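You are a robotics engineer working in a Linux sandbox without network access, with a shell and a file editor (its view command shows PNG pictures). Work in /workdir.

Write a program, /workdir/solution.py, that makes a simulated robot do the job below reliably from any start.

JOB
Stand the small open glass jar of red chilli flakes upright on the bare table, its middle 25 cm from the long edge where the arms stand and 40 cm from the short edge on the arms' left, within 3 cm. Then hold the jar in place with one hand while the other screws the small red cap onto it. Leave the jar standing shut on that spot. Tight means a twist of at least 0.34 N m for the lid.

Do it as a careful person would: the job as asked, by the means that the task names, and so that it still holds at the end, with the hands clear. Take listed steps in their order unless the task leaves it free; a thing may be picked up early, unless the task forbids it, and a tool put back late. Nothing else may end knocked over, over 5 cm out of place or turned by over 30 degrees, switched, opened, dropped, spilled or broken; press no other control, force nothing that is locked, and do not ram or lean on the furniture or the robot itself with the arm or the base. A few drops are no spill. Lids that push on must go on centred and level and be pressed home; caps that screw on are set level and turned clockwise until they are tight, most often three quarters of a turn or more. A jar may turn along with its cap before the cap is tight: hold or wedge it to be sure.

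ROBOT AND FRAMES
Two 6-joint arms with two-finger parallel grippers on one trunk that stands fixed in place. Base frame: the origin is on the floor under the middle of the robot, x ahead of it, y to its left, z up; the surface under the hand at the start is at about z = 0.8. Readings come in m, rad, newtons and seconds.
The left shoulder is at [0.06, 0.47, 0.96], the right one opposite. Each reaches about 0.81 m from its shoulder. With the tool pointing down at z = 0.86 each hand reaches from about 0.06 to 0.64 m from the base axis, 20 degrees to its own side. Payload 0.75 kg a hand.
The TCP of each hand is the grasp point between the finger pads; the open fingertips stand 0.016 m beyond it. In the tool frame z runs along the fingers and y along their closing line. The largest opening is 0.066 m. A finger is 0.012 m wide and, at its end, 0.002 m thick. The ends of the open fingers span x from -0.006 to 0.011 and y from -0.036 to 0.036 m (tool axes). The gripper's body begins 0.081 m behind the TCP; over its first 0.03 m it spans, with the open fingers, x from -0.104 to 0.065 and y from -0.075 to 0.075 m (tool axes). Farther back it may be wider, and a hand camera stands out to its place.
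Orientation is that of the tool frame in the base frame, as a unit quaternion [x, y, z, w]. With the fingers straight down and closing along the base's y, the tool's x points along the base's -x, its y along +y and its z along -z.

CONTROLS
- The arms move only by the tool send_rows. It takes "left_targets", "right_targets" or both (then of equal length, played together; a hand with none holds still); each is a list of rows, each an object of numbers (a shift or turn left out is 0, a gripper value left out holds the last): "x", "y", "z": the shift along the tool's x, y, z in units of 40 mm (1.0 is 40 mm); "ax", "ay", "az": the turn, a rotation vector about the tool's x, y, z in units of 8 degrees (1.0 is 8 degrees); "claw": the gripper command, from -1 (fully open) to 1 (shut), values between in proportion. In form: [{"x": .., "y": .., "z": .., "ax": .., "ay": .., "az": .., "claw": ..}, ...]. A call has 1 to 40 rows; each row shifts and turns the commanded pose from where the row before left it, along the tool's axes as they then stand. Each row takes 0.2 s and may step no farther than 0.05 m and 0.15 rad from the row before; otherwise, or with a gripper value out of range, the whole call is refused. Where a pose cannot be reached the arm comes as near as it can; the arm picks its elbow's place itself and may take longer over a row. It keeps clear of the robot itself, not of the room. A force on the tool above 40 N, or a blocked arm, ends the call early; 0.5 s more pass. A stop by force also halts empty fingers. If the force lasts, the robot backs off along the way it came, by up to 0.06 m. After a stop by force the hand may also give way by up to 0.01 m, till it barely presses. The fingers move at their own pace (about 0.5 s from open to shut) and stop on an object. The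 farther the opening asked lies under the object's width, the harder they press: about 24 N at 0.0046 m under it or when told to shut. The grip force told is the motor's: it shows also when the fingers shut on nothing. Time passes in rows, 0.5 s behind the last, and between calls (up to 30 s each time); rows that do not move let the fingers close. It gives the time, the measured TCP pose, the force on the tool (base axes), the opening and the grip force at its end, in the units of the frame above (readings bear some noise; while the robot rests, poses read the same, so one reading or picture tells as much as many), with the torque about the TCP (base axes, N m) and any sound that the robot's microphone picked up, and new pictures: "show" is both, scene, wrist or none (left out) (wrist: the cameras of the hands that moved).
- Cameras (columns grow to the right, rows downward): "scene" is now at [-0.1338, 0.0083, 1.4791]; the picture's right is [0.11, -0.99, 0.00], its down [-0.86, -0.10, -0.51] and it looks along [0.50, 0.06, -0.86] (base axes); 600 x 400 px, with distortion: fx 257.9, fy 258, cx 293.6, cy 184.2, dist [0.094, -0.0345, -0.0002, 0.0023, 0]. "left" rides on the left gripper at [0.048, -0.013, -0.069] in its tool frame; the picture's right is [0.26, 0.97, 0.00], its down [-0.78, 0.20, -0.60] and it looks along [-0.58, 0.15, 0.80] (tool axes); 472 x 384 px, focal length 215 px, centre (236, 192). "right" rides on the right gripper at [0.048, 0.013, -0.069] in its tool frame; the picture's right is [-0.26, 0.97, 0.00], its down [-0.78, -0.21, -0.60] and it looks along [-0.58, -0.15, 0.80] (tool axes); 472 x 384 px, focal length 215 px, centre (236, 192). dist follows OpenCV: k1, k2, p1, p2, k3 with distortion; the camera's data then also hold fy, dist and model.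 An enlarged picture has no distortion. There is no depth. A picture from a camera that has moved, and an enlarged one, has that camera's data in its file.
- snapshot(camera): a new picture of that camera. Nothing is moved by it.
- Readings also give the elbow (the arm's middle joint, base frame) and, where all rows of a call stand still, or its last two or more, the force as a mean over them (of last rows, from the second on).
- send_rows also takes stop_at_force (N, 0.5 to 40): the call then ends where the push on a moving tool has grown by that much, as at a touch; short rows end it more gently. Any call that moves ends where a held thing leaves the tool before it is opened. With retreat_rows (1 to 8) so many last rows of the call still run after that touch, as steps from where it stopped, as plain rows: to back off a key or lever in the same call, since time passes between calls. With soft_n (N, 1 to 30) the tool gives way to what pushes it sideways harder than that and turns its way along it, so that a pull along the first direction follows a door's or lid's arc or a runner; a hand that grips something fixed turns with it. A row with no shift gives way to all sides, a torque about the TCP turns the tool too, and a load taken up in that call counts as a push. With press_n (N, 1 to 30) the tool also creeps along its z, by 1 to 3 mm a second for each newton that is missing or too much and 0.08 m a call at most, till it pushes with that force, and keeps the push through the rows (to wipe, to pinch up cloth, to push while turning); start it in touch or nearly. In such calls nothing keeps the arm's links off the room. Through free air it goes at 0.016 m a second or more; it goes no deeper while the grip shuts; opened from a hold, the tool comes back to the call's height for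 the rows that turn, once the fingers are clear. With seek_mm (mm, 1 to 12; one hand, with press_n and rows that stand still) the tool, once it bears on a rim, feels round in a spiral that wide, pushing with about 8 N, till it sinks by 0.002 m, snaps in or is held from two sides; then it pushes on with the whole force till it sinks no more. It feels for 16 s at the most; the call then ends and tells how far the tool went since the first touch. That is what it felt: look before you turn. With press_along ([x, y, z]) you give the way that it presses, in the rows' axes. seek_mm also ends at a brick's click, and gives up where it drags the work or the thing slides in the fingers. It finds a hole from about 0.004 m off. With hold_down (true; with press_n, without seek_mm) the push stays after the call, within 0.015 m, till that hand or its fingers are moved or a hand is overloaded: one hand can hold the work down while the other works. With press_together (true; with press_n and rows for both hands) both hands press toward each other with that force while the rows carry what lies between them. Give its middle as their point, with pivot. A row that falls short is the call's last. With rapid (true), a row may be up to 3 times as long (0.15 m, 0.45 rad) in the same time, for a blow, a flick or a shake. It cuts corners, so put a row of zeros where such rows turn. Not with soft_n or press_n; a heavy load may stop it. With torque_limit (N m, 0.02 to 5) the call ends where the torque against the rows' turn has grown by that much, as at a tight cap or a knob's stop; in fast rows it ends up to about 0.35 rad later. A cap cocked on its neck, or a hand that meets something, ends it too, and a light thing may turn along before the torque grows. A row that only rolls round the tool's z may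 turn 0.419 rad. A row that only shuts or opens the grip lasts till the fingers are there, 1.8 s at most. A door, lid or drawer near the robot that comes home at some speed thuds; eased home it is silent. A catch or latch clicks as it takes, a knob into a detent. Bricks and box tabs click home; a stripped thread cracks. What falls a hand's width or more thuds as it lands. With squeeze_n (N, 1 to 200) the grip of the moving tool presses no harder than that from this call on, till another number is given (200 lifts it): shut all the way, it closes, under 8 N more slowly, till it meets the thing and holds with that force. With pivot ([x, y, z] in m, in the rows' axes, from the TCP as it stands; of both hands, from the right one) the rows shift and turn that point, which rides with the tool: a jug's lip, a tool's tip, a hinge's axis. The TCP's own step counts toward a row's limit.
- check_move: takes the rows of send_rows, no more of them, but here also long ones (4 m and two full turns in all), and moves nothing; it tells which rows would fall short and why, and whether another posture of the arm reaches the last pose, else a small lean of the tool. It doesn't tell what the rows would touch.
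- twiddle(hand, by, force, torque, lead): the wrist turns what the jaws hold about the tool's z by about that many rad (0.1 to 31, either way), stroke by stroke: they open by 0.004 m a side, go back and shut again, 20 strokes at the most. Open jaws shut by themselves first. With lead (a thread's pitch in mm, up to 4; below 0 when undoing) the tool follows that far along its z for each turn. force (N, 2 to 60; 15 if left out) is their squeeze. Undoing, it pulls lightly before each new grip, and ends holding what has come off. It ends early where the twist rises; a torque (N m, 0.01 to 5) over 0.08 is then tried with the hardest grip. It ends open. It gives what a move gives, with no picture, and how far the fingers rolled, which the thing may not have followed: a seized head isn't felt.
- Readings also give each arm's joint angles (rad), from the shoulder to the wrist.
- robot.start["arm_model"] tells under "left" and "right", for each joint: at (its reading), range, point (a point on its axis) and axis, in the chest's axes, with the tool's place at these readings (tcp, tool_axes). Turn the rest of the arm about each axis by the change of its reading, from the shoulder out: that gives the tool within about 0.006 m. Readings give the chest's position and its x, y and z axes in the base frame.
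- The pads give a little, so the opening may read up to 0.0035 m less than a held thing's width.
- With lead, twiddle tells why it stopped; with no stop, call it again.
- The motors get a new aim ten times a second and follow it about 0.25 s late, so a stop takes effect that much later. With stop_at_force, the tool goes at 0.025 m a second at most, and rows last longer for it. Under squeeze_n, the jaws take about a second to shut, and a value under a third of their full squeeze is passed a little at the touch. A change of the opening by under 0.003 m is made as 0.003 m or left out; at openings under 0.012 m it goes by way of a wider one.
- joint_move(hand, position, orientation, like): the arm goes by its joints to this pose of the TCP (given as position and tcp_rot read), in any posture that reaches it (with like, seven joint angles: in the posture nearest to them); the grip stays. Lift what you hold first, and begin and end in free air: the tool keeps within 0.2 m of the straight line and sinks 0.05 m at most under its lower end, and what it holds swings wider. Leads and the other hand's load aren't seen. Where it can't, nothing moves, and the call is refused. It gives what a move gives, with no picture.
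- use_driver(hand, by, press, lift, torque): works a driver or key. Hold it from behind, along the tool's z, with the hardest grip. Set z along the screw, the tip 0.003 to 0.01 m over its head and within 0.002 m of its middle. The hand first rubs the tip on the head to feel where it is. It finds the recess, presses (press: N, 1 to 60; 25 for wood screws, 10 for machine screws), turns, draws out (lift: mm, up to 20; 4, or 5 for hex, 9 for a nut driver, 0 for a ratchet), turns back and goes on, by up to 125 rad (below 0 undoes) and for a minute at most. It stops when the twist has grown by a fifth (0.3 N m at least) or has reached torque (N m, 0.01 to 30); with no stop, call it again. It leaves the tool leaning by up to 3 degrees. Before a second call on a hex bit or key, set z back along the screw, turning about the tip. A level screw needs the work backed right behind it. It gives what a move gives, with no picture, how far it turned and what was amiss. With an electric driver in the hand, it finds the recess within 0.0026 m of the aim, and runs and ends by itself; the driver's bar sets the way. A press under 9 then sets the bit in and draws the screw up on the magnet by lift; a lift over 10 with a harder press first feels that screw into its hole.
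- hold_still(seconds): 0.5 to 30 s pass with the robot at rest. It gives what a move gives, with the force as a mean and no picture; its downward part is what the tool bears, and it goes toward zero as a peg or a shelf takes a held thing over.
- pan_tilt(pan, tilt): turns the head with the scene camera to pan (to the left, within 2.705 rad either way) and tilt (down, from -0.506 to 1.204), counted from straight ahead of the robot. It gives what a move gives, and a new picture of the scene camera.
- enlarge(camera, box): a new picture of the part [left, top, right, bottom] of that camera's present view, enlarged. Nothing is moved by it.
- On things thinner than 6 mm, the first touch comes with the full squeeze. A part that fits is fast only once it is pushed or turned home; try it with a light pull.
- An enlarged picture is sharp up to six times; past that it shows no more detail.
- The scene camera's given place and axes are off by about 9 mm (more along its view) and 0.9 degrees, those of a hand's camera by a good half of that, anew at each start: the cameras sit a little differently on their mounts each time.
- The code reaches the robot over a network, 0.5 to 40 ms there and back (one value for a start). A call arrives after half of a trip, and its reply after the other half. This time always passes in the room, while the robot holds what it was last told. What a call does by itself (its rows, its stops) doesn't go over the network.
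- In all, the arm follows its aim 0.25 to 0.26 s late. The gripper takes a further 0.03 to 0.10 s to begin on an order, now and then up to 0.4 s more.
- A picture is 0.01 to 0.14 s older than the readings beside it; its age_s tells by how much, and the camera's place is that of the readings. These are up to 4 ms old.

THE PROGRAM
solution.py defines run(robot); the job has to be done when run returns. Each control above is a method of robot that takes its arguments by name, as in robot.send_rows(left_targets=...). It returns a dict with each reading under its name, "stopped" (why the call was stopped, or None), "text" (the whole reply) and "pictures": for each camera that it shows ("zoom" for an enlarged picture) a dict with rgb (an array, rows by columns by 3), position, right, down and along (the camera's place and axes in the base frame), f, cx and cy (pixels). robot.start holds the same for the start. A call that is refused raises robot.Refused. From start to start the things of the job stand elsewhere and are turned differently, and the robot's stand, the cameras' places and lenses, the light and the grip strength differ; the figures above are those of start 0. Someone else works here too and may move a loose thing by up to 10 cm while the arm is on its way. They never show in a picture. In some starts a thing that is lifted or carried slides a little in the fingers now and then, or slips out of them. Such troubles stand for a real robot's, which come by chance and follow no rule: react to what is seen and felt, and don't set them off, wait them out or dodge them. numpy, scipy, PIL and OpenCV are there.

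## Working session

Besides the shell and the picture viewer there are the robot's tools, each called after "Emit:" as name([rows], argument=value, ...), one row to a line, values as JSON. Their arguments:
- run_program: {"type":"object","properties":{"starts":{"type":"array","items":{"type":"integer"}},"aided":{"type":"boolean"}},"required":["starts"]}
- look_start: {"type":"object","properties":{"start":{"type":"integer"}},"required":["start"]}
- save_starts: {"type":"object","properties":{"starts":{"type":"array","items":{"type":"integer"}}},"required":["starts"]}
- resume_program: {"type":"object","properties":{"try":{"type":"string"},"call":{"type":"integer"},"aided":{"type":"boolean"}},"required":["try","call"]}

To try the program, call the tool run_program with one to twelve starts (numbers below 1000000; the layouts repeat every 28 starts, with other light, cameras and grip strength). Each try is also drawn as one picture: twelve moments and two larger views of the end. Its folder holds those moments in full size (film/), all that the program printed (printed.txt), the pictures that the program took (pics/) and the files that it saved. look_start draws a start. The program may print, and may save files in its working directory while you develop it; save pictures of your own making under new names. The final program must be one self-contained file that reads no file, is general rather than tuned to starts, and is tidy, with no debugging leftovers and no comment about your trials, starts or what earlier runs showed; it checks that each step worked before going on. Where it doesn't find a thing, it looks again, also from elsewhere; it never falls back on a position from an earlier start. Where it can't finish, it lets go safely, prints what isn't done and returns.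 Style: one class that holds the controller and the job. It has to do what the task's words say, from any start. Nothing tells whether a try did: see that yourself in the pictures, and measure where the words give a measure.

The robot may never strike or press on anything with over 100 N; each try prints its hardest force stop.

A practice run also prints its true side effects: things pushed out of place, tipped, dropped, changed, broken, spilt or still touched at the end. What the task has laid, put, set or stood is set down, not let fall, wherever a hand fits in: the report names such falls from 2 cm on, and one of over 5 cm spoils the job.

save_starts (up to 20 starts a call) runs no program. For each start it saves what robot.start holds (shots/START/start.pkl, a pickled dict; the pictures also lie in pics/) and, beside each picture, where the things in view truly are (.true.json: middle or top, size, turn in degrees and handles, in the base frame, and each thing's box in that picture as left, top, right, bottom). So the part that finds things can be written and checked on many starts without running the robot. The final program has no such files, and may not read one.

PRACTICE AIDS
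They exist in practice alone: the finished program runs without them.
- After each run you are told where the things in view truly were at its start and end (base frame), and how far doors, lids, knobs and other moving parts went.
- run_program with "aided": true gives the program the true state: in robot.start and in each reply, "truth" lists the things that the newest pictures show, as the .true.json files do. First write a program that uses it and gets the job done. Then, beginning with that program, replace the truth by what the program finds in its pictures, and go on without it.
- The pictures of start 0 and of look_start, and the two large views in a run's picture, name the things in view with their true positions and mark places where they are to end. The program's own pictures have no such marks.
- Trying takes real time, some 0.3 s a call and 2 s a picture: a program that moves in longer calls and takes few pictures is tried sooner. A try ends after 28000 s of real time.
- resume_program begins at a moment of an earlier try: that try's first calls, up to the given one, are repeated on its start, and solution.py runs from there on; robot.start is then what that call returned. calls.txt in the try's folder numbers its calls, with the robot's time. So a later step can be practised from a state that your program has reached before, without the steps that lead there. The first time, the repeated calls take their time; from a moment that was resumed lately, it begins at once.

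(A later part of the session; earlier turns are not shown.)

```bash
cd /workdir; sed -n 1,420p dev/main.py
```

```text
"""Stands a spice jar on a measured spot of the table and screws its cap on.

The right hand moves and holds the jar, the left hand brings and turns the cap. The arms' readings are
a few degrees off, so the hand cameras are first placed on the table's grain to learn those errors.
"""
from types import SimpleNamespace

import cv2
import numpy as np
from scipy.ndimage import gaussian_filter1d, grey_closing, grey_opening, median_filter
from scipy.spatial.transform import Rotation

HANDS = ("left", "right")
JOINTS = [0, 1, 3, 4, 5, 6]
WAIST, SHOULDER, ELBOW, FOREARM, WRIST, ROLL = range(6)
AHEAD, LEFT, UP = np.eye(3)
QUARTER = np.array([[0, -1], [1, 0]])
REDNESS = np.float32([1, -1.5, 0.5])

TABLE_Z = 0.8
FROM_NEAR_EDGE, FROM_LEFT_EDGE, TOLERANCE = 0.25, 0.40, 0.03
TIGHT = 0.34
OPEN = 0.066
PICK_PITCH, HOLD_PITCH = np.radians([60, 12])
PICK_HEIGHT, HOLD_HEIGHT, CAP_HEIGHT = 0.05, 0.062, 0.0185
HALF_STROKE = 0.75
SEATED, HOME = -0.011, -0.014
BOWL_RADIUS, BOWL_FLOOR, BOWL_RIM = 0.075, TABLE_Z + 0.008, TABLE_Z + 0.068

# How far a thing may be from where it is expected: sideways, in height and in tilt.
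STANDING, SLID, LOOSE = (0.01, 0.003, 0.002), (0.005, 0.006, 0.002), (0.005, 0.006, 0.1)

# Rings of (radius, height) over the middle of the foot span what looks red; a label is (radius, from, to).
# Support is the share of the outline that has to show, detail the size of print that is no outline.
# A thing is carried at hover over the table, and the hand may turn by lean to bring it upright.
CAP = dict(name="cap", hand="left", width=0.039, height=0.018, red_height=0.011, support=0.5, detail=0.0,
           hover=0.018, lean=0.1, in_hand=LOOSE, label=None,
           rings=[(0.0195, 0.0), (0.0187, 0.0163), (0.0176, 0.018)])
JAR = dict(name="jar", hand="right", width=0.043, height=0.1, red_height=0.063, support=0.22, detail=0.003,
           hover=0.038, lean=0.0, in_hand=SLID, label=(0.0217, 0.0095, 0.057),
           rings=[(0.018, 0.0025), (0.0208, 0.0043), (0.0208, 0.0715), (0.0188, 0.0726)])

# Points that fill the open gripper, from boxes of x, y and z in mm of the tool frame.
GRIPPER = 1e-3 * np.vstack([
    np.stack(np.meshgrid(*[np.linspace(low, high, 9) for low, high in box]), -1).reshape(-1, 3) for box in (
        ((-8, 14), (-38, 38), (-10, 16)), ((-18, 22), (-48, 48), (-35, -10)), ((-28, 28), (-58, 58), (-75, -35)),
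        ((-22, 28), (-76, 76), (-100, -75)), ((38, 63), (-26, 26), (-93, -70)), ((-40, 18), (-22, 22), (-140, -100)),
        ((-20, 20), (-30, 30), (-260, -140)), ((-117, -40), (-22, 22), (-138, -95)))])


# Geometry

def turn(vector):
    return cv2.Rodrigues(np.asarray(vector, float))[0]


def rotvec(R):
    return Rotation.from_matrix(R).as_rotvec()


def unit(v):
    return v / np.linalg.norm(v, axis=-1, keepdims=True)


def frame(R, t):
    T = np.eye(4)
    T[:3, :3], T[:3, 3] = R, t
    return T


def upright(position):
    return frame(np.eye(3), position)


def nudge(x):
    return frame(turn(x[:3]), x[3:6])


def shifted(T, offset):
    return frame(T[:3, :3], T[:3, 3] + offset)


def place(T, points):
    return points @ T[:3, :3].T + T[:3, 3]


def level(heading):
    return np.array([np.cos(heading), np.sin(heading), 0.0])


def on_table(point):
    return np.array([point[0], point[1], TABLE_Z])


def apart(a, b):
    """Distance between two points as seen from above."""
    return np.hypot(a[0] - b[0], a[1] - b[1])


def tilt(T, axis=UP):
    return np.arccos(min(T[:3, 2] @ axis, 1))


def heading_of(T):
    """The heading of a tool pose, as hand_pose takes it."""
    return np.arctan2(-T[0, 1], T[1, 1])


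def hand_pose(position, heading, pitch=np.pi / 2):
    """Tool pose with a level closing line, fingers along heading and pitched down."""
    y, z = level(heading + np.pi / 2), np.cos(pitch) * level(heading) - np.sin(pitch) * UP
    return frame(np.stack([np.cross(y, z), y, z], 1), position)


def pose_gap(goal, T):
    return np.r_[goal[:3, 3] - T[:3, 3], rotvec(goal[:3, :3] @ T[:3, :3].T)]


def is_within(gap, limits):
    """Whether a pose gap keeps to limits for the sideways distance, the height and the angle."""
    return np.all(np.array([np.linalg.norm(gap[:2]), abs(gap[2]), np.linalg.norm(gap[3:])]) <= limits)


def jacobian(function, x, step=1e-5):
    y = function(x)
    return y, np.stack([(function(x + step * e) - y) / step for e in np.eye(len(x))], -1)


def clearance(T, centre, radius, top):
    """Room between the gripper at T and an upright cylinder."""
    points = place(T, GRIPPER)
    return np.maximum(apart(points.T, centre) - radius, points[:, 2] - top).min()


# Pictures

def as_view(picture, pose=None):
    """A picture with its camera, which stands at pose if that is known better than it is read."""
    K = np.array([[picture["f"], 0, picture["cx"] - 0.5],
                  [0, picture.get("fy", picture["f"]), picture["cy"] - 0.5], [0, 0, 1]])
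    if pose is None:
        axes = np.stack([picture["right"], picture["down"], picture["along"]], 1)
        pose = frame(Rotation.from_matrix(axes).as_matrix(), picture["position"])
    return SimpleNamespace(rgb=picture["rgb"].astype(np.float32), K=K, pose=pose)


def project(K, pose, points):
    p = (points - pose[:3, 3]) @ pose[:3, :3] @ K.T
    return p[..., :2] / np.maximum(p[..., 2:], 1e-3)


def in_picture(view, pixels):
    return ((pixels > 3) & (pixels < np.array(view.rgb.shape[1::-1]) - 4)).all(-1)


def rays(K, pose, pixels):
    return np.concatenate([pixels, np.ones_like(pixels[..., :1])], -1) @ np.linalg.inv(K).T @ pose[:3, :3].T


def on_level(K, pose, pixels, z=TABLE_Z):
    d = rays(K, pose, pixels)
    return pose[:3, 3] + d * (z - pose[2, 3]) / np.minimum(d[..., 2:], -1e-3)


def sample(image, pixels):
    pixels = np.clip(pixels, -1e4, 1e4).astype(np.float32)
    return cv2.remap(image, pixels[..., 0], pixels[..., 1], cv2.INTER_LINEAR)


def grain(rgb):
    """Band-passed brightness and warmth: the wood's pattern without the lighting."""
    g = np.log(rgb + 8)
    g = np.stack([g.mean(-1), g[..., 0] - g[..., 2]], -1)
    return cv2.GaussianBlur(g, (0, 0), 1.2) - cv2.GaussianBlur(g, (0, 0), 7)


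def match_grain(seen, view, table, search, half=16):
    """Pairs patches of a hand picture with the table mosaic: pixels, mosaic pixels, weights."""
    h, w = seen.shape[:2]
    grid = np.stack(np.meshgrid(np.arange(w), np.arange(h)), -1)
    expected = sample(table.rgb, project(table.K, table.pose, on_level(view.K, view.pose, grid)))
    usable = (expected.min(-1) > 0) & (unit(rays(view.K, view.pose, grid))[..., 2] < -0.15)
    usable = cv2.erode(usable.astype(np.uint8), np.ones((2 * half + 5,) * 2, np.uint8))
    expected = cv2.copyMakeBorder(np.clip(grain(expected), -0.15, 0.15), *[search] * 4, cv2.BORDER_CONSTANT)
    found = []
    for y in range(half, h - half, half):
        for x in range(half, w - half, half):
            patch = seen[y - half:y + half + 1, x - half:x + half + 1]
            if not usable[y, x] or not 0.006 < patch[..., 0].std() < 0.09:
                continue
            window = expected[y - half:y + half + 1 + 2 * search, x - half:x + half + 1 + 2 * search]
            score = cv2.matchTemplate(window, np.clip(patch, -0.15, 0.15), cv2.TM_CCOEFF_NORMED)
            _, best, _, (i, j) = cv2.minMaxLoc(score)
            if best < 0.5 or min(i, j) == 0 or max(i, j) == 2 * search:
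                continue
            n = score[j - 1:j + 2, i - 1:i + 2]
            slope = np.array([n[1, 2] - n[1, 0], n[2, 1] - n[0, 1]]) / 2
            skew = (n[2, 2] + n[0, 0] - n[0, 2] - n[2, 0]) / 4
            bend = -np.array([[n[1, 2] + n[1, 0] - 2 * best, skew], [skew, n[2, 1] + n[0, 1] - 2 * best]])
            sharp, axes = np.linalg.eigh(bend)
            if sharp[0] > 1e-4:
                peak = np.array([x + i, y + j]) - search + np.clip(np.linalg.solve(bend, slope), -1, 1)
                found.append([x, y, *peak, *((axes * np.sqrt(sharp / sharp[1])) @ axes.T).ravel()])
    found = np.array(found).reshape(-1, 8)
    source = project(table.K, table.pose, on_level(view.K, view.pose, found[:, 2:4]))
    return found[:, :2], source, found[:, 4:].reshape(-1, 2, 2)


def register(view, table, search):
    """Lays a hand picture on the table mosaic; gives the pairs that agree, or None."""
    seen, start, x = grain(view.rgb), view.pose, np.zeros(6)
    prior = np.diag([0.1 ** -2] * 3 + [0.03 ** -2] * 3)
    random = np.random.default_rng(0)

    def miss(x):
        return np.einsum("nij,nj->ni", weights, project(view.K, start @ nudge(x), points) - pixels)

    for reach, spread in ((search, 3.0), (8, 1.2), (3, 0.6)):
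        pixels, source, weights = match_grain(seen, SimpleNamespace(K=view.K, pose=start @ nudge(x)), table, reach)
        if len(pixels) < 12:
            return None
        points = on_level(table.K, table.pose, source)
        if reach == search:
            r, J = jacobian(miss, x)
            guesses = []
            for _ in range(400):
                k = random.choice(len(r), 3, replace=False)
                A = J[k].reshape(-1, 6)
                guesses.append(-np.linalg.solve(A.T @ A + 4 * prior, A.T @ r[k].ravel()))
            x = max(guesses, key=lambda g: np.exp(-((r + J @ g) ** 2).sum(1) / 18).sum())
        for _ in range(6):
            r, J = jacobian(miss, x)
            w = (spread / (spread ** 2 + (r ** 2).sum(1))) ** 2
            x = x - np.linalg.solve(np.einsum("n,nij,nik->jk", w, J, J) + prior,
                                    np.einsum("n,nij,ni->j", w, J, r) + prior @ x)
    good = np.linalg.norm(miss(x), axis=1) < 0.8
    if good.sum() < 25 or good.mean() < 0.6:
        return None
    keep = np.flatnonzero(good)[np.linspace(0, good.sum() - 1, min(80, good.sum())).astype(int)]
    return pixels[keep], source[keep], weights[keep]


def straight_steps(table, inward, offsets, stations):
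    """Brightness steps over parallel lines on the table's level, at the slant that shows them sharpest.

    Gives each line's step, and the lines as a point on each and their common normal.
    """
    along, best = np.cross(UP, inward), None
    middles = offsets[:, None] * inward + stations.mean() * along + TABLE_Z * UP
    for slant in np.arange(-0.08, 0.081, 0.004):
        points = middles[:, None] + (stations - stations.mean())[:, None] * (along + slant * inward)
        light = cv2.blur(np.log(sample(table.rgb, project(table.K, table.pose, points)).mean(-1) + 8), (5, 1))
        sharpness = (np.median(np.abs(light[2:] - light[:-2]), axis=1) ** 2).sum()
        if best is None or sharpness > best[0]:
            best = sharpness, light, slant
    light = median_filter(best[1], (11, 1))
    return np.median(light[4:] - light[:-4], axis=1), middles[2:-2], unit(inward - best[2] * along)


def find_goal(table):
    """The spot that the job names, measured from the table's edges; None if they don't show."""
    steps, points, near_normal = straight_steps(table, AHEAD, np.arange(0.12, 0.42, 0.001),
                                                np.arange(-0.3, 0.4, 0.002))
    # The near edge has the front of the board under it, which ends in a second step; seams have none.
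    paired = [steps[k] * np.abs(steps[k - 25:k - 12]).max() for k in range(25, len(steps))]
    near = points[25 + np.argmax(paired)]
    steps, points, left_normal = straight_steps(table, -LEFT, np.arange(-0.68, -0.3, 0.001),
                                                near[0] + np.arange(0.03, 0.27, 0.002))
    left = points[np.argmax(np.abs(steps))]
    if max(paired) < 0.008 or np.abs(steps).max() < 0.025:
        return None
    return np.linalg.solve([near_normal, left_normal, UP],
                           [near @ near_normal + FROM_NEAR_EDGE, left @ left_normal + FROM_LEFT_EDGE, TABLE_Z])


def find_bowl(view, step=0.002):
    """The middle of the pale bowl, or None."""
    grid = np.stack(np.meshgrid(np.arange(0.15, 0.72, step), np.arange(-0.55, 0.45, step), BOWL_RIM), -1)[:, :, 0]
    pale = np.log(sample(view.rgb, project(view.K, view.pose, grid)).min(-1) + 8)
    radius = np.hypot(*np.meshgrid(*[np.arange(-46, 47) * step] * 2)) - BOWL_RADIUS
    inner, outer = (np.abs(radius - middle) < 0.004 for middle in (-0.005, 0.006))
    score = cv2.filter2D(pale, -1, inner / inner.sum() - outer / outer.sum())
    return on_table(grid[np.unravel_index(score.argmax(), score.shape)]) if score.max() > 0.45 else None


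def red_places(view, thing):
    """Where the thing would stand, for each red patch of about its size."""
    red = (view.rgb @ REDNESS > 0.3 * (view.rgb[..., 0] + 20)).astype(np.uint8)
    _, _, stats, middles = cv2.connectedComponentsWithStats(cv2.morphologyEx(red, cv2.MORPH_OPEN, np.ones((3, 3))))
    points = on_level(view.K, view.pose, middles[1:], TABLE_Z + thing.red_height)
    areas = stats[1:, cv2.CC_STAT_AREA] * ((points - view.pose[:3, 3]) @ view.pose[:3, 2] / view.K[0, 0]) ** 2
    return [on_table(p) for p, area in zip(points, areas) if 4e-4 < area < 3.5e-3 and np.hypot(*p[:2]) < 0.85]


def ring(radius, height, count=72):
    angle = np.arange(count) * 2 * np.pi / count
    return np.stack([radius * np.cos(angle), radius * np.sin(angle), np.full(count, height)], 1)


def silhouette(rings, pose, view, count=90):
    """Evenly spaced points on the outline of a stack of rings, and its outward directions in the picture."""
    points = np.vstack([ring(*r) for r in rings])
    pixels = project(view.K, view.pose, place(pose, points))
    hull = cv2.convexHull(pixels.astype(np.float32), returnPoints=False).ravel()
    hull = np.r_[hull, hull[0]]
    steps = np.diff(pixels[hull], axis=0)
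    along = np.r_[0, np.cumsum(np.linalg.norm(steps, axis=1))]
    at = (np.arange(count) + 0.5) * along[-1] / count
    normals = unit(steps[np.searchsorted(along, at) - 1] @ QUARTER)
    return np.stack([np.interp(at, along, c) for c in points[hull].T], 1), normals


def outline(thing, pose, view):
    """Points at which the thing's red or its label's white ends, the directions outward, and which are white."""
    points, normals = silhouette(thing.rings, pose, view)
    if not thing.label:
        return points, normals, np.zeros(len(points), bool)
    radius, low, high = thing.label
    eye = place(np.linalg.inv(pose), view.pose[:3, 3])
    sight = points - eye
    a, b = (sight[:, :2] ** 2).sum(1), sight[:, :2] @ eye[:2]
    entry = eye[2] + sight[:, 2] * (-b - np.sqrt(np.maximum(b * b - a * (eye[:2] @ eye[:2] - radius ** 2), 0))) / a
    bare = (entry < low - 0.002) | (entry > high + 0.002)
    parts = [(points[bare], normals[bare])]
    for height, inward in ((low, UP), (high, -UP)):
        edge = ring(radius, height)
        edge = edge[(unit(eye - edge)[:, :2] * edge[:, :2]).sum(1) > 0.25 * radius]
        here, onward, inside = (project(view.K, view.pose, place(pose, edge + 1e-3 * d))
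                                for d in (0, np.cross(UP, edge), inward))
        across = unit(onward - here) @ QUARTER
        parts.append((edge, across * np.sign((across * (inside - here)).sum(1))[:, None]))
    points, normals = silhouette([(radius, low), (radius, high)], pose, view)
    sides = (points[:, 2] > low + 0.002) & (points[:, 2] < high - 0.002)
    points, normals = map(np.vstack, zip(*parts, (points[sides], normals[sides])))
    return points, normals, np.arange(len(points)) >= len(points) - sides.sum()


def find_edges(view, world, normals, white, reach, detail):
    """Where the colour ends near these points, print finer than detail aside: pixels, which are sound, their size."""
    size = np.linalg.norm(world - view.pose[:3, 3], axis=1) / view.K[0, 0]
    pace = max(0.5 * size.mean(), 0.00015)
    span = int((reach + detail) / pace) + 7
    steps = np.arange(-span, span + 1) * pace
    pixels, outward = project(view.K, view.pose, world), normals / size[:, None]
    sideways = (outward @ QUARTER)[:, None] * np.array([-2, 0, 2])[:, None] * pace
    grid = pixels[:, None, None] + outward[:, None, None] * steps[:, None, None] + sideways[:, None]
    colours = sample(view.rgb, grid.reshape(len(world), -1, 2)).reshape(len(world), -1, 3, 3).mean(2)
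    half = int(detail / pace / 2)
    strength = np.where(white[:, None], grey_closing(colours[..., 2], (1, 2 * half + 1)),
                        grey_opening(colours @ REDNESS, (1, half // 3 * 2 + 1)))
    drop = -gaussian_filter1d(strength, 1.6, axis=1, order=1)
    k = 5 + np.argmax((drop / (1 + (steps / reach) ** 2))[:, 5:-5], axis=1)
    rows = np.arange(len(k))
    before, peak, after = (drop[rows, k + d] for d in (-1, 0, 1))
    shift = np.clip(0.5 * (before - after) / np.minimum(before - 2 * peak + after, -1e-6), -1, 1)
    found = pixels + outward * (steps[k] + shift * pace)[:, None]
    inner, outer = strength[rows, k - 4], strength[rows, k + 4]
    sound = (inner > np.where(white, 0.7, 0.27) * (colours[rows, k - 4, 0] + 20)) & (outer < 0.65 * inner)
    return found, sound & in_picture(view, found), size


def fit(views, guesses, plays=((1e-4, 1e-4),)):
    """Refines guesses of (thing, pose, spread) on the outlines in all views at once.

    Each view's play is how far its camera may be turned about the first thing's top, and shifted.
    Gives the poses, and for each the largest share of its outline that a view shows where it should be.
    """
    things, starts, spreads = zip(*guesses)
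    n, middle = 5 * len(things), upright(place(starts[0], things[0].height * UP))
    spreads = [np.array(s)[[0, 0, 1, 2, 2]] for s in spreads] + [np.repeat(play, 3) for play in plays]
    prior, x = np.diag(np.concatenate(spreads) ** -2), np.zeros(n + 6 * len(views))

    def poses(x):
        cameras = [middle @ nudge(d) @ np.linalg.inv(middle) @ v.pose for v, d in zip(views, x[n:].reshape(-1, 6))]
        return cameras, [frame(T[:3, :3] @ turn([d[3], d[4], 0]), T[:3, 3] + d[:3])
                         for T, d in zip(starts, x[:n].reshape(-1, 5))]

    def misses(x):
        cameras, bodies = poses(x)
        return [((project(views[j].K, cameras[j], place(bodies[i], points)) - found) * normals).sum(1)
                for i, j, points, normals, found, _ in edges]

    for reach in (0.008, 0.008, 0.008, 0.004, 0.004, 0.002, 0.001, 0.001):
        edges, (cameras, bodies) = [], poses(x)
        for j, view in enumerate(views):
            view = SimpleNamespace(rgb=view.rgb, K=view.K, pose=cameras[j])
            for i, thing in enumerate(things):
                points, normals, white = outline(thing, bodies[i], view)
                world = place(bodies[i], points)
                found, sound, size = find_edges(view, world, normals, white, reach, thing.detail)
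                shown = max(in_picture(view, project(view.K, view.pose, world)).sum(), 0.6 * len(points))
                edges.append((i, j, points[sound], (normals * size[:, None])[sound], found[sound], shown))
        r0, J = jacobian(lambda x: np.concatenate(misses(x)), x)
        x0, width = x, 0.4 * reach
        for _ in range(8):
            r = r0 + J @ (x - x0)
            w = (width / (width ** 2 + r ** 2)) ** 2 / 6
            x = x - np.linalg.solve(J.T @ (J * w[:, None]) + prior, J.T @ (w * r) + prior @ x)
    shares = [np.sum(np.abs(r) < 0.0007) / e[5] for e, r in zip(edges, misses(x))]
    return poses(x)[1], np.reshape(shares, (len(views), -1)).max(0)


def locate(view, thing, starts, spread):
    """The pose, refined from the best of these starts, at which a view shows the thing, or None; and its share."""
    best, found = thing.support, None
    for start in starts:
        toward = unit(view.pose[:3, 3] - start[:3, 3]) * [1, 1, 0]
        for nearer in (0, 0.004):
            (pose,), (share,) = fit([view], [(thing, shifted(start, nearer * toward), spread)])
            if share > best:
                best, found = share, pose
    return found, best


class JarCapper:
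    """The arms' controller and the job. A step that finds something amiss raises RuntimeError."""

    def __init__(self, robot):
        self.robot = robot
        self.state = robot.start
```

```bash
cd /workdir; sed -n 420,800p dev/main.py
```

```text
        self.state = robot.start
        self.chest = frame(np.array(robot.start["chest axes"]).T, robot.start["chest position"])
        self.model = {h: {k: np.array(v, float) for k, v in robot.start["arm_model"][h].items()} for h in HANDS}
        self.shoulder = {h: place(self.chest, self.model[h]["point"][1]) for h in HANDS}
        self.aim = {h: self.joints(h) for h in HANDS}
        self.lag = {h: np.array([[-3, -30, -15, -3, -6, -7], [3, 2, 8, 3, 6, 7]]) * 1e-3 for h in HANDS}
        self.mount = {h: np.linalg.inv(self.forward(h, self.aim[h])) @ as_view(robot.start["pictures"][h]).pose
                      for h in HANDS}
        self.errors = np.zeros(31)
        self.sightings = []
        self.lens = self.table = self.goal = self.spot = self.bowl = None
        self.cap, self.jar = (SimpleNamespace(**kind, pose=None, grasp=None, taken=None) for kind in (CAP, JAR))
        self.things = {"left": self.cap, "right": self.jar}
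        self.standing = self.seated = self.tight = False

    def call(self, control, **arguments):
        try:
            reply = getattr(self.robot, control)(**arguments)
        except self.robot.Refused as refusal:
            raise RuntimeError(f"{control} was refused: {refusal}") from None
        if "left_position" in reply:
            self.state = reply
        return reply

    # Kinematics

    def forward(self, hand, q, with_jacobian=False):
        """Tool pose as the motors would read it at these joint angles."""
        m, T, lines = self.model[hand], self.chest, []
        for i, angle in zip(JOINTS, q):
            axis, point = unit(m["axis"][i]), m["point"][i]
            lines.append((T[:3, :3] @ axis, place(T, point)))
            R = turn(axis * (angle - m["at"][i]))
            T = T @ frame(R, point - R @ point)
        U, _, V = np.linalg.svd(m["tool_axes"].T)
        T = T @ frame(U @ V, m["tcp"])
        if not with_jacobian:
            return T
        axes, points = np.array(lines).transpose(1, 0, 2)
        return T, np.hstack([np.cross(axes, T[:3, 3] - points), axes]).T

    def joints(self, hand):
        """Joint readings, sharpened by the finer reading of the tool's position."""
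        q = np.array(self.state[hand + "_joint angles"])[JOINTS]
        T, J = self.forward(hand, q, True)
        J = J[:3]
        return q + J.T @ np.linalg.solve(J @ J.T + 0.04 * np.eye(3), self.state[hand + "_position"] - T[:3, 3])

    def arm_errors(self, hand, errors=None):
        """An arm's joint offsets, the error of its camera's mount, and that of the table's height."""
        errors = self.errors if errors is None else errors
        start = 7 + 12 * HANDS.index(hand)
        return errors[start:start + 6], errors[start + 6:start + 12], errors[6]

    def tool(self, hand, q=None, errors=None):
        """True tool pose at these joint readings."""
        offsets, _, height = self.arm_errors(hand, errors)
        return shifted(self.forward(hand, (self.joints(hand) if q is None else q) + offsets), height * UP)

    def camera(self, hand, q=None, errors=None):
        return self.tool(hand, q, errors) @ self.mount[hand] @ nudge(self.arm_errors(hand, errors)[1])

    def scene_camera(self, errors=None):
        return self.lens.pose @ nudge((self.errors if errors is None else errors)[:6])

    def bearing(self, hand, point):
        return np.arctan2(*(point - self.shoulder[hand])[1::-1])

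    def solve(self, hand, goal, flat=False):
        """Joint readings that truly put the tool at goal; flat keeps the forearm unrolled and frees the heading.

        The elbow stays bent, so at the end of the reach the tool leans.
        """
        offsets, _, height = self.arm_errors(hand)
        low, high = self.model[hand]["range"][JOINTS].T + [[0.03], [-0.03]]
        low[ELBOW] = 0.58
        q, free = np.clip(self.joints(hand), low, high), np.ones(6)
        if flat:
            q[FOREARM] = free[FOREARM] = 0
        elif goal[2, 2] < -0.9:
            q[FOREARM], q[WRIST] = 0, 1.5
        for turning in (0.3, 0.02):
            weight = np.array([1, 1, 1, turning, turning, 0 if flat else turning])
            for _ in range(60):
                T, J = self.forward(hand, q + offsets, True)
                J, gap = J * weight[:, None] * free, pose_gap(shifted(goal, -height * UP), T) * weight
                step = np.linalg.solve(J.T @ J + (1e-6 + 0.1 * gap @ gap) * np.eye(6), J.T @ gap)
                q = np.clip(q + step, low, high)
                if np.abs(step).max() < 1e-5:
                    break
            free[ELBOW] = q[ELBOW] > low[ELBOW]
        return q

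    # Motion

    def send(self, hand, aim, pace, **options):
        """Moves the joints' aim along a straight line in joint space; False if the arm was stopped."""
        last, end = self.forward(hand, self.aim[hand]), self.forward(hand, aim)
        gap = pose_gap(end, last)
        count = int(np.ceil(max(np.linalg.norm(gap[:3]) / pace, np.abs(aim - self.aim[hand]).max() / 0.12,
                                np.linalg.norm(gap[3:]) / 0.12, 1)))
        path = np.linspace(self.aim[hand], aim, min(count, 40) + 1)
        if np.abs(path[:, WRIST]).min() < 0.12:
            reply = self.call("joint_move", hand=hand, position=end[:3, 3].tolist(), like=np.insert(aim, 2, 0).tolist(),
                              orientation=Rotation.from_matrix(end[:3, :3]).as_quat().tolist())
        else:
            rows = []
            for pose in (self.forward(hand, q) for q in path[1:]):
                step, last = np.linalg.inv(last) @ pose, pose
                values = np.r_[step[:3, 3] / 0.04, rotvec(step[:3, :3]) / np.radians(8)]
                rows.append(dict(zip(("x", "y", "z", "ax", "ay", "az"), map(float, values))))
            reply = self.call("send_rows", **{hand + "_targets": rows}, **options)
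        arrived = not reply["stopped"] and "out of reach" not in reply["text"]
        self.aim[hand] = aim if arrived else self.joints(hand)
        return arrived

    def drive(self, hand, target, pace=0.02, touching=False, **options):
        """Takes the joints to target, aiming past it by what friction and sag hold back in free air."""
        start, lag = self.joints(hand), self.lag[hand]
        wanted = target - start
        active, side = np.abs(wanted) > [0.001, 0.003, 0.003, 0.002, 0.002, 0.004], (wanted > 0).astype(int)
        aim = np.where(active, target + lag[side, range(6)], self.aim[hand])
        arrived = self.send(hand, aim, pace, **options)
        self.check_grasp(self.things[hand])
        if arrived and not touching:
            now = self.joints(hand)
            for j in np.flatnonzero(active):
                if (now[j] - start[j]) * np.sign(wanted[j]) > 0.004:
                    lag[side[j], j] += 0.7 * (aim[j] - now[j] - lag[side[j], j])
                else:
                    lag[side[j], j] += np.clip(target[j] - now[j], -0.006, 0.006)
            np.clip(lag, [-0.01, -0.065, -0.04, -0.01, -0.015, -0.02], [0.01, 0.02, 0.03, 0.01, 0.015, 0.02], out=lag)
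        return arrived

    def go(self, hand, goal, pace=0.02, within=None, touching=False):
        """Moves the true tool to goal and, given limits, settles it within them."""
        flat, stops = hand == "right" and goal[2, 2] > -0.97, 0
        for _ in range(5):
            target = self.solve(hand, goal, flat)
            if not self.drive(hand, target, pace, touching):
                stops += 1
                if stops == 3:
                    raise RuntimeError(f"the {hand} arm is held up")
            elif within is None or is_within(pose_gap(self.tool(hand, target), self.tool(hand)), within):
                return

    def ease(self, shift, touching=False):
        """A small shift of the left fingertips by the fewest joints, which is the most exact."""
        q = self.joints("left")
        _, J = jacobian(lambda q: place(self.tool("left", q), CAP_HEIGHT * UP), q)
        if shift[:2].any():
            q[[WAIST, WRIST]] += np.linalg.solve(J[:2, [WAIST, WRIST]], shift[:2])
        q[SHOULDER] += shift[2] / J[2, SHOULDER]
        self.drive("left", q, 0.004, touching)

    def grip(self, hand, gap):
        """Opens or shuts the fingers to gap, letting the arm go slack before they leave hold of something."""
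        if self.things[hand].grasp is not None:
            self.things[hand].grasp = None
            self.send(hand, self.joints(hand) + self.lag[hand].mean(0), 0.01)
        self.call("send_rows", **{hand + "_targets": [{"claw": float(np.clip(1 - 2 * gap / OPEN, -1, 1))}]})
        return self.state[hand + "_finger_gap"]

    def check_grasp(self, thing):
        if thing.grasp is not None and self.state[thing.hand + "_finger_gap"] < 0.025:
            thing.grasp = None
            raise RuntimeError(f"the {thing.name} slipped out of the fingers")

    def withdraw(self, hand):
        """Opens the hand, lifts it clear and parks it out of the scene camera's way."""
        park = hand_pose([0.33, 0.94 * self.shoulder[hand][1], 1.14], 0)
        if self.state[hand + "_finger_gap"] < OPEN - 0.004:
            self.grip(hand, OPEN)
        T = self.tool(hand)
        if T[2, 3] < 0.935:
            self.go(hand, shifted(T, (0.945 - T[2, 3]) * UP), 0.01)
        if T[2, 3] < 0.98:
            self.go(hand, shifted(T, (1.0 - T[2, 3]) * UP - 0.05 * level(self.bearing(hand, T[:3, 3]))))
        if apart(T[:3, 3], park[:3, 3]) > 0.03:
            self.go(hand, park, 0.035)

    # Seeing

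    def zoom(self, centre, power):
        """Enlarged scene picture around a point."""
        seen = place(np.linalg.inv(self.scene_camera()), centre)
        pixel = cv2.projectPoints(seen[None], np.zeros(3), np.zeros(3), self.lens.K, self.lens.dist)[0].ravel()
        whole = np.array(self.lens.rgb.shape[1::-1])
        corner = np.clip(pixel - whole / power / 2, 0, whole - whole / power)
        box = [int(c) for c in np.r_[corner, corner + whole / power]]
        return as_view(self.call("enlarge", camera="scene", box=box)["pictures"]["zoom"], self.scene_camera())

    def survey(self):
        """Builds a sharp mosaic of the near part of the table."""
        self.call("pan_tilt", pan=0.15, tilt=0.88)
        picture = self.call("snapshot", camera="scene")["pictures"]["scene"]
        self.lens = as_view(picture)
        self.lens.dist = np.array(picture["dist"], float)
        K = np.array([[1000.0, 0, 900], [0, 1000, 400], [0, 0, 1]])
        total, weight = np.zeros((900, 1800, 3), np.float32), np.zeros((900, 1800, 1), np.float32)
        for x in (0.62, 0.28):
            for y in (0.44, 0.08, -0.28):
                tile = self.zoom(np.array([x, y, TABLE_Z]), 3.6)
                ramp = np.minimum.outer(*[np.minimum(np.arange(n), np.arange(n)[::-1]) for n in tile.rgb.shape[:2]])
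                warp = (K @ np.linalg.inv(tile.K))[:2]
                ramp = cv2.warpAffine(ramp.clip(0, 30).astype(np.float32), warp, (1800, 900))[..., None]
                total += cv2.warpAffine(tile.rgb, warp, (1800, 900), flags=cv2.INTER_CUBIC) * ramp
                weight += ramp
        rgb = np.maximum(total / np.maximum(weight, 1e-6), 1) * (weight > 0)
        self.table = SimpleNamespace(rgb=rgb, K=K, pose=self.scene_camera())

    def hand_views(self, *hands):
        pictures = self.call("send_rows", **{h + "_targets": [{}] for h in hands}, show="wrist")["pictures"]
        return [as_view(pictures[h], self.camera(h)) for h in hands]

    def count_sightings(self, hand):
        return sum(s.hand == hand for s in self.sightings)

    def look(self, hand):
        """A picture from the hand, which also betters the arm's model where enough of the table shows."""
        view, = self.hand_views(hand)
        pairs = register(view, self.table, 60 if self.count_sightings(hand) < 2 else 24)
        if pairs:
            self.sightings.append(SimpleNamespace(hand=hand, q=self.joints(hand), K=view.K, play=np.zeros(6),
                                                  pairs=pairs))
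            self.calibrate()
            view.pose = self.camera(hand)
        return view

    def calibrate(self):
        """Fits joint offsets, camera mounts and the scene camera's pose to all sightings."""
        arm = [0.06] * 6 + [0.007] * 3 + [0.004] * 3
        prior = np.diag(np.array([0.012] * 3 + [0.008] * 3 + [0.004] + arm * 2) ** -2)
        play = np.diag(np.array([0.002, 0.002, 0.003, 0.004, 0.004, 0.008]) ** -2)

        def miss(x):
            errors = self.errors.copy()
            errors[used] = x
            pixels, source, weights = s.pairs
            points = on_level(self.table.K, self.scene_camera(errors), source)
            seen = project(s.K, self.camera(s.hand, s.q + s.play, errors), points)
            return np.einsum("nij,nj->ni", weights, seen - pixels).ravel() / 0.4

        for _ in range(6):
            A, b, parts = prior.copy(), prior @ self.errors, []
            for s in self.sightings:
                used = np.r_[0:7, 7 + 12 * HANDS.index(s.hand) + np.arange(12)]
                r, J = jacobian(miss, self.errors[used])
                P = J[:, 7:13]
                solved = np.linalg.solve(P.T @ P + play, np.c_[P.T @ J, P.T @ r + play @ s.play])
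                A[np.ix_(used, used)] += J.T @ J - J.T @ P @ solved[:, :-1]
                b[used] += J.T @ r - J.T @ P @ solved[:, -1]
                parts.append((s, used, solved))
            step = -np.linalg.solve(A, b)
            self.errors = self.errors + step
            for s, used, solved in parts:
                s.play = s.play - solved[:, -1] - solved[:, :-1] @ step[used]
            if np.abs(step).max() < 5e-4:
                break
        self.table.pose = self.scene_camera()

    def learn_arm(self, hand, poses):
        """Looks at the table from these poses (x, y, z, heading, pitch) till three looks are placed."""
        for *position, heading, pitch in poses:
            if self.count_sightings(hand) < 3:
                self.go(hand, hand_pose(position, heading, np.radians(pitch)), 0.035)
                self.look(hand)
        self.withdraw(hand)
        if self.count_sightings(hand) < 2:
            raise RuntimeError(f"the {hand} camera doesn't make out the table")

    def make_out(self, thing, view, feet):
        """Whether the view shows the thing standing near one of these points, which then gives its pose."""
        starts = []
        for foot in feet:
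            away = unit((foot - view.pose[:3, 3]) * [1, 1, 0])
            starts += [upright(self.floor(foot) + depth * away) for depth in (-0.016, -0.006, 0.006)]
        pose, _ = locate(view, thing, starts, STANDING)
        thing.pose = thing.pose if pose is None else pose
        return pose is not None

    def search(self, thing):
        """Finds a standing thing, and the bowl, with the scene camera or else from the hands."""
        for centre in ([0.4, -0.03], [0.45, 0.3], [0.45, -0.3]):
            wide = self.zoom(on_table(centre), 1.8)
            bowl = find_bowl(wide)
            self.bowl = self.bowl if bowl is None else bowl
            for foot in sorted(red_places(wide, thing), key=lambda p: p[0])[:4]:
                if self.make_out(thing, self.zoom(foot + thing.height / 2 * UP, 6), [foot]):
                    return
        for hand in (h for h in HANDS if self.things[h].grasp is None):
            for x, y in ((0.32, 0.25), (0.5, 0.25), (0.5, 0.05), (0.32, 0.0)):
                self.go(hand, hand_pose([x, y * np.sign(self.shoulder[hand][1]), 1.05], 0, np.radians(70)), 0.035)
                view = self.look(hand)
                if self.make_out(thing, view, red_places(view, thing)):
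                    self.withdraw(hand)
                    return
            self.withdraw(hand)
        raise RuntimeError(f"the {thing.name} is nowhere to be seen")

    def confirm(self, thing, view):
        """Measures a standing thing anew, which has to be about where it was."""
        pose, _ = locate(view, thing, [upright(thing.pose[:3, 3])], STANDING)
        if pose is None or apart(pose[:3, 3], thing.pose[:3, 3]) > 0.015:
            raise RuntimeError(f"the {thing.name} isn't where it was")
        thing.pose = pose

    def measure_hold(self, thing):
        """Measures how a thing sits in the fingers, where it may have slid or swung; False if that doesn't show."""
        view, = self.hand_views(thing.hand)
        self.check_grasp(thing)
        tool = self.tool(thing.hand)
        slid = [shifted(tool @ thing.grasp, -slide * UP) for slide in np.arange(0, thing.height / 2, 0.005)]
        pose, share = locate(view, thing, slid, thing.in_hand)
        if share < 1.8 * thing.support:
            swings = [tool @ nudge([0, angle, 0, 0, 0, 0]) @ np.linalg.inv(tool) for angle in (-0.4, -0.2, 0, 0.2, 0.4)]
            swung, better = locate(view, thing, [swing @ T for swing in swings for T in slid[::2]], LOOSE)
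            pose = swung if pose is None or better > share + 0.08 else pose
        if pose is not None:
            thing.pose, thing.grasp = pose, np.linalg.inv(tool) @ pose
        return pose is not None

    def sits_right(self, thing):
        """Whether a held thing is seen where it was in the fingers when they shut."""
        if not self.measure_hold(thing):
            return False
        moved = pose_gap(thing.grasp, thing.taken.grasp)
        return np.linalg.norm(moved[:3]) < thing.hover / 3.5 and tilt(thing.grasp, thing.taken.grasp[:3, 2]) < 0.15

    def check_hold(self, thing):
        if not self.sits_right(thing):
            raise RuntimeError(f"the {thing.name} has slid in the fingers")

    def gauge(self):
        """Where the cap's foot is from the middle of the jar's rim, by all cameras, in the left hand's frame."""
        cap, jar = self.cap, self.jar
        views = self.hand_views(*HANDS) + [self.zoom(place(jar.pose, 0.07 * UP), 6)]
        self.check_grasp(cap)
        self.check_grasp(jar)
        start = cap.pose if cap.grasp is None else self.tool("left") @ cap.grasp
        toward = -level(self.bearing("right", self.spot))
        fits = [fit(views, [(jar, upright(self.foot(jar) + nearer * toward), (0.005, 0.003, 0.005)),
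                            (cap, start, LOOSE)], [(0.01, 1e-4), (0.015, 0.004), (0.003, 0.004)])
                for nearer in (0, 0.004)]
        poses, shares = max(fits, key=lambda found: found[1].sum())
        if shares[0] < jar.support or shares[1] < 0.6 * cap.support:
            raise RuntimeError("the cap isn't seen over the jar")
        jar.pose, cap.pose = poses
        if cap.grasp is not None:
            cap.grasp = np.linalg.inv(self.tool("left")) @ cap.pose
        return cap.pose[:3, 3] - place(jar.pose, jar.height * UP)

    def cap_is_on_jar(self):
        """Whether the scene camera shows the cap on the free jar, which then gives the cap's pose."""
        cap, jar = self.cap, self.jar
        starts = [jar.pose @ upright((jar.height + depth) * UP) for depth in (HOME, 0)]
        pose, _ = locate(self.zoom(place(jar.pose, 0.07 * UP), 6), cap, starts, (0.001, 0.006, 0.05))
        if pose is None or apart(pose[:3, 3], jar.pose[:3, 3]) > 0.008:
            return False
        cap.pose = pose
        return True

    # Handling

    def room(self, T, *things):
        """Clearance of the gripper at T from the bowl and from these standing things."""
        cylinders = [(t.pose[:3, 3], t.width / 2, t.pose[2, 3] + t.height) for t in things if t.pose is not None]
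        if self.bowl is not None:
            cylinders.append((self.bowl, BOWL_RADIUS, BOWL_RIM))
        return min([clearance(T, *c) for c in cylinders], default=1.0)

    def jar_pose(self, foot, height, pitch):
        return hand_pose(foot + height * UP, self.bearing("right", foot), pitch)

    def floor(self, point):
        """The point under this one on which a thing would stand."""
        in_bowl = self.bowl is not None and apart(point, self.bowl) < 0.05
        return np.r_[point[:2], BOWL_FLOOR if in_bowl else TABLE_Z]

    def close_in(self, thing, grasp_pose, offsets, within):
        """Comes up to a standing thing by way of offsets from its grasp pose, looking at each, and grips it."""
```

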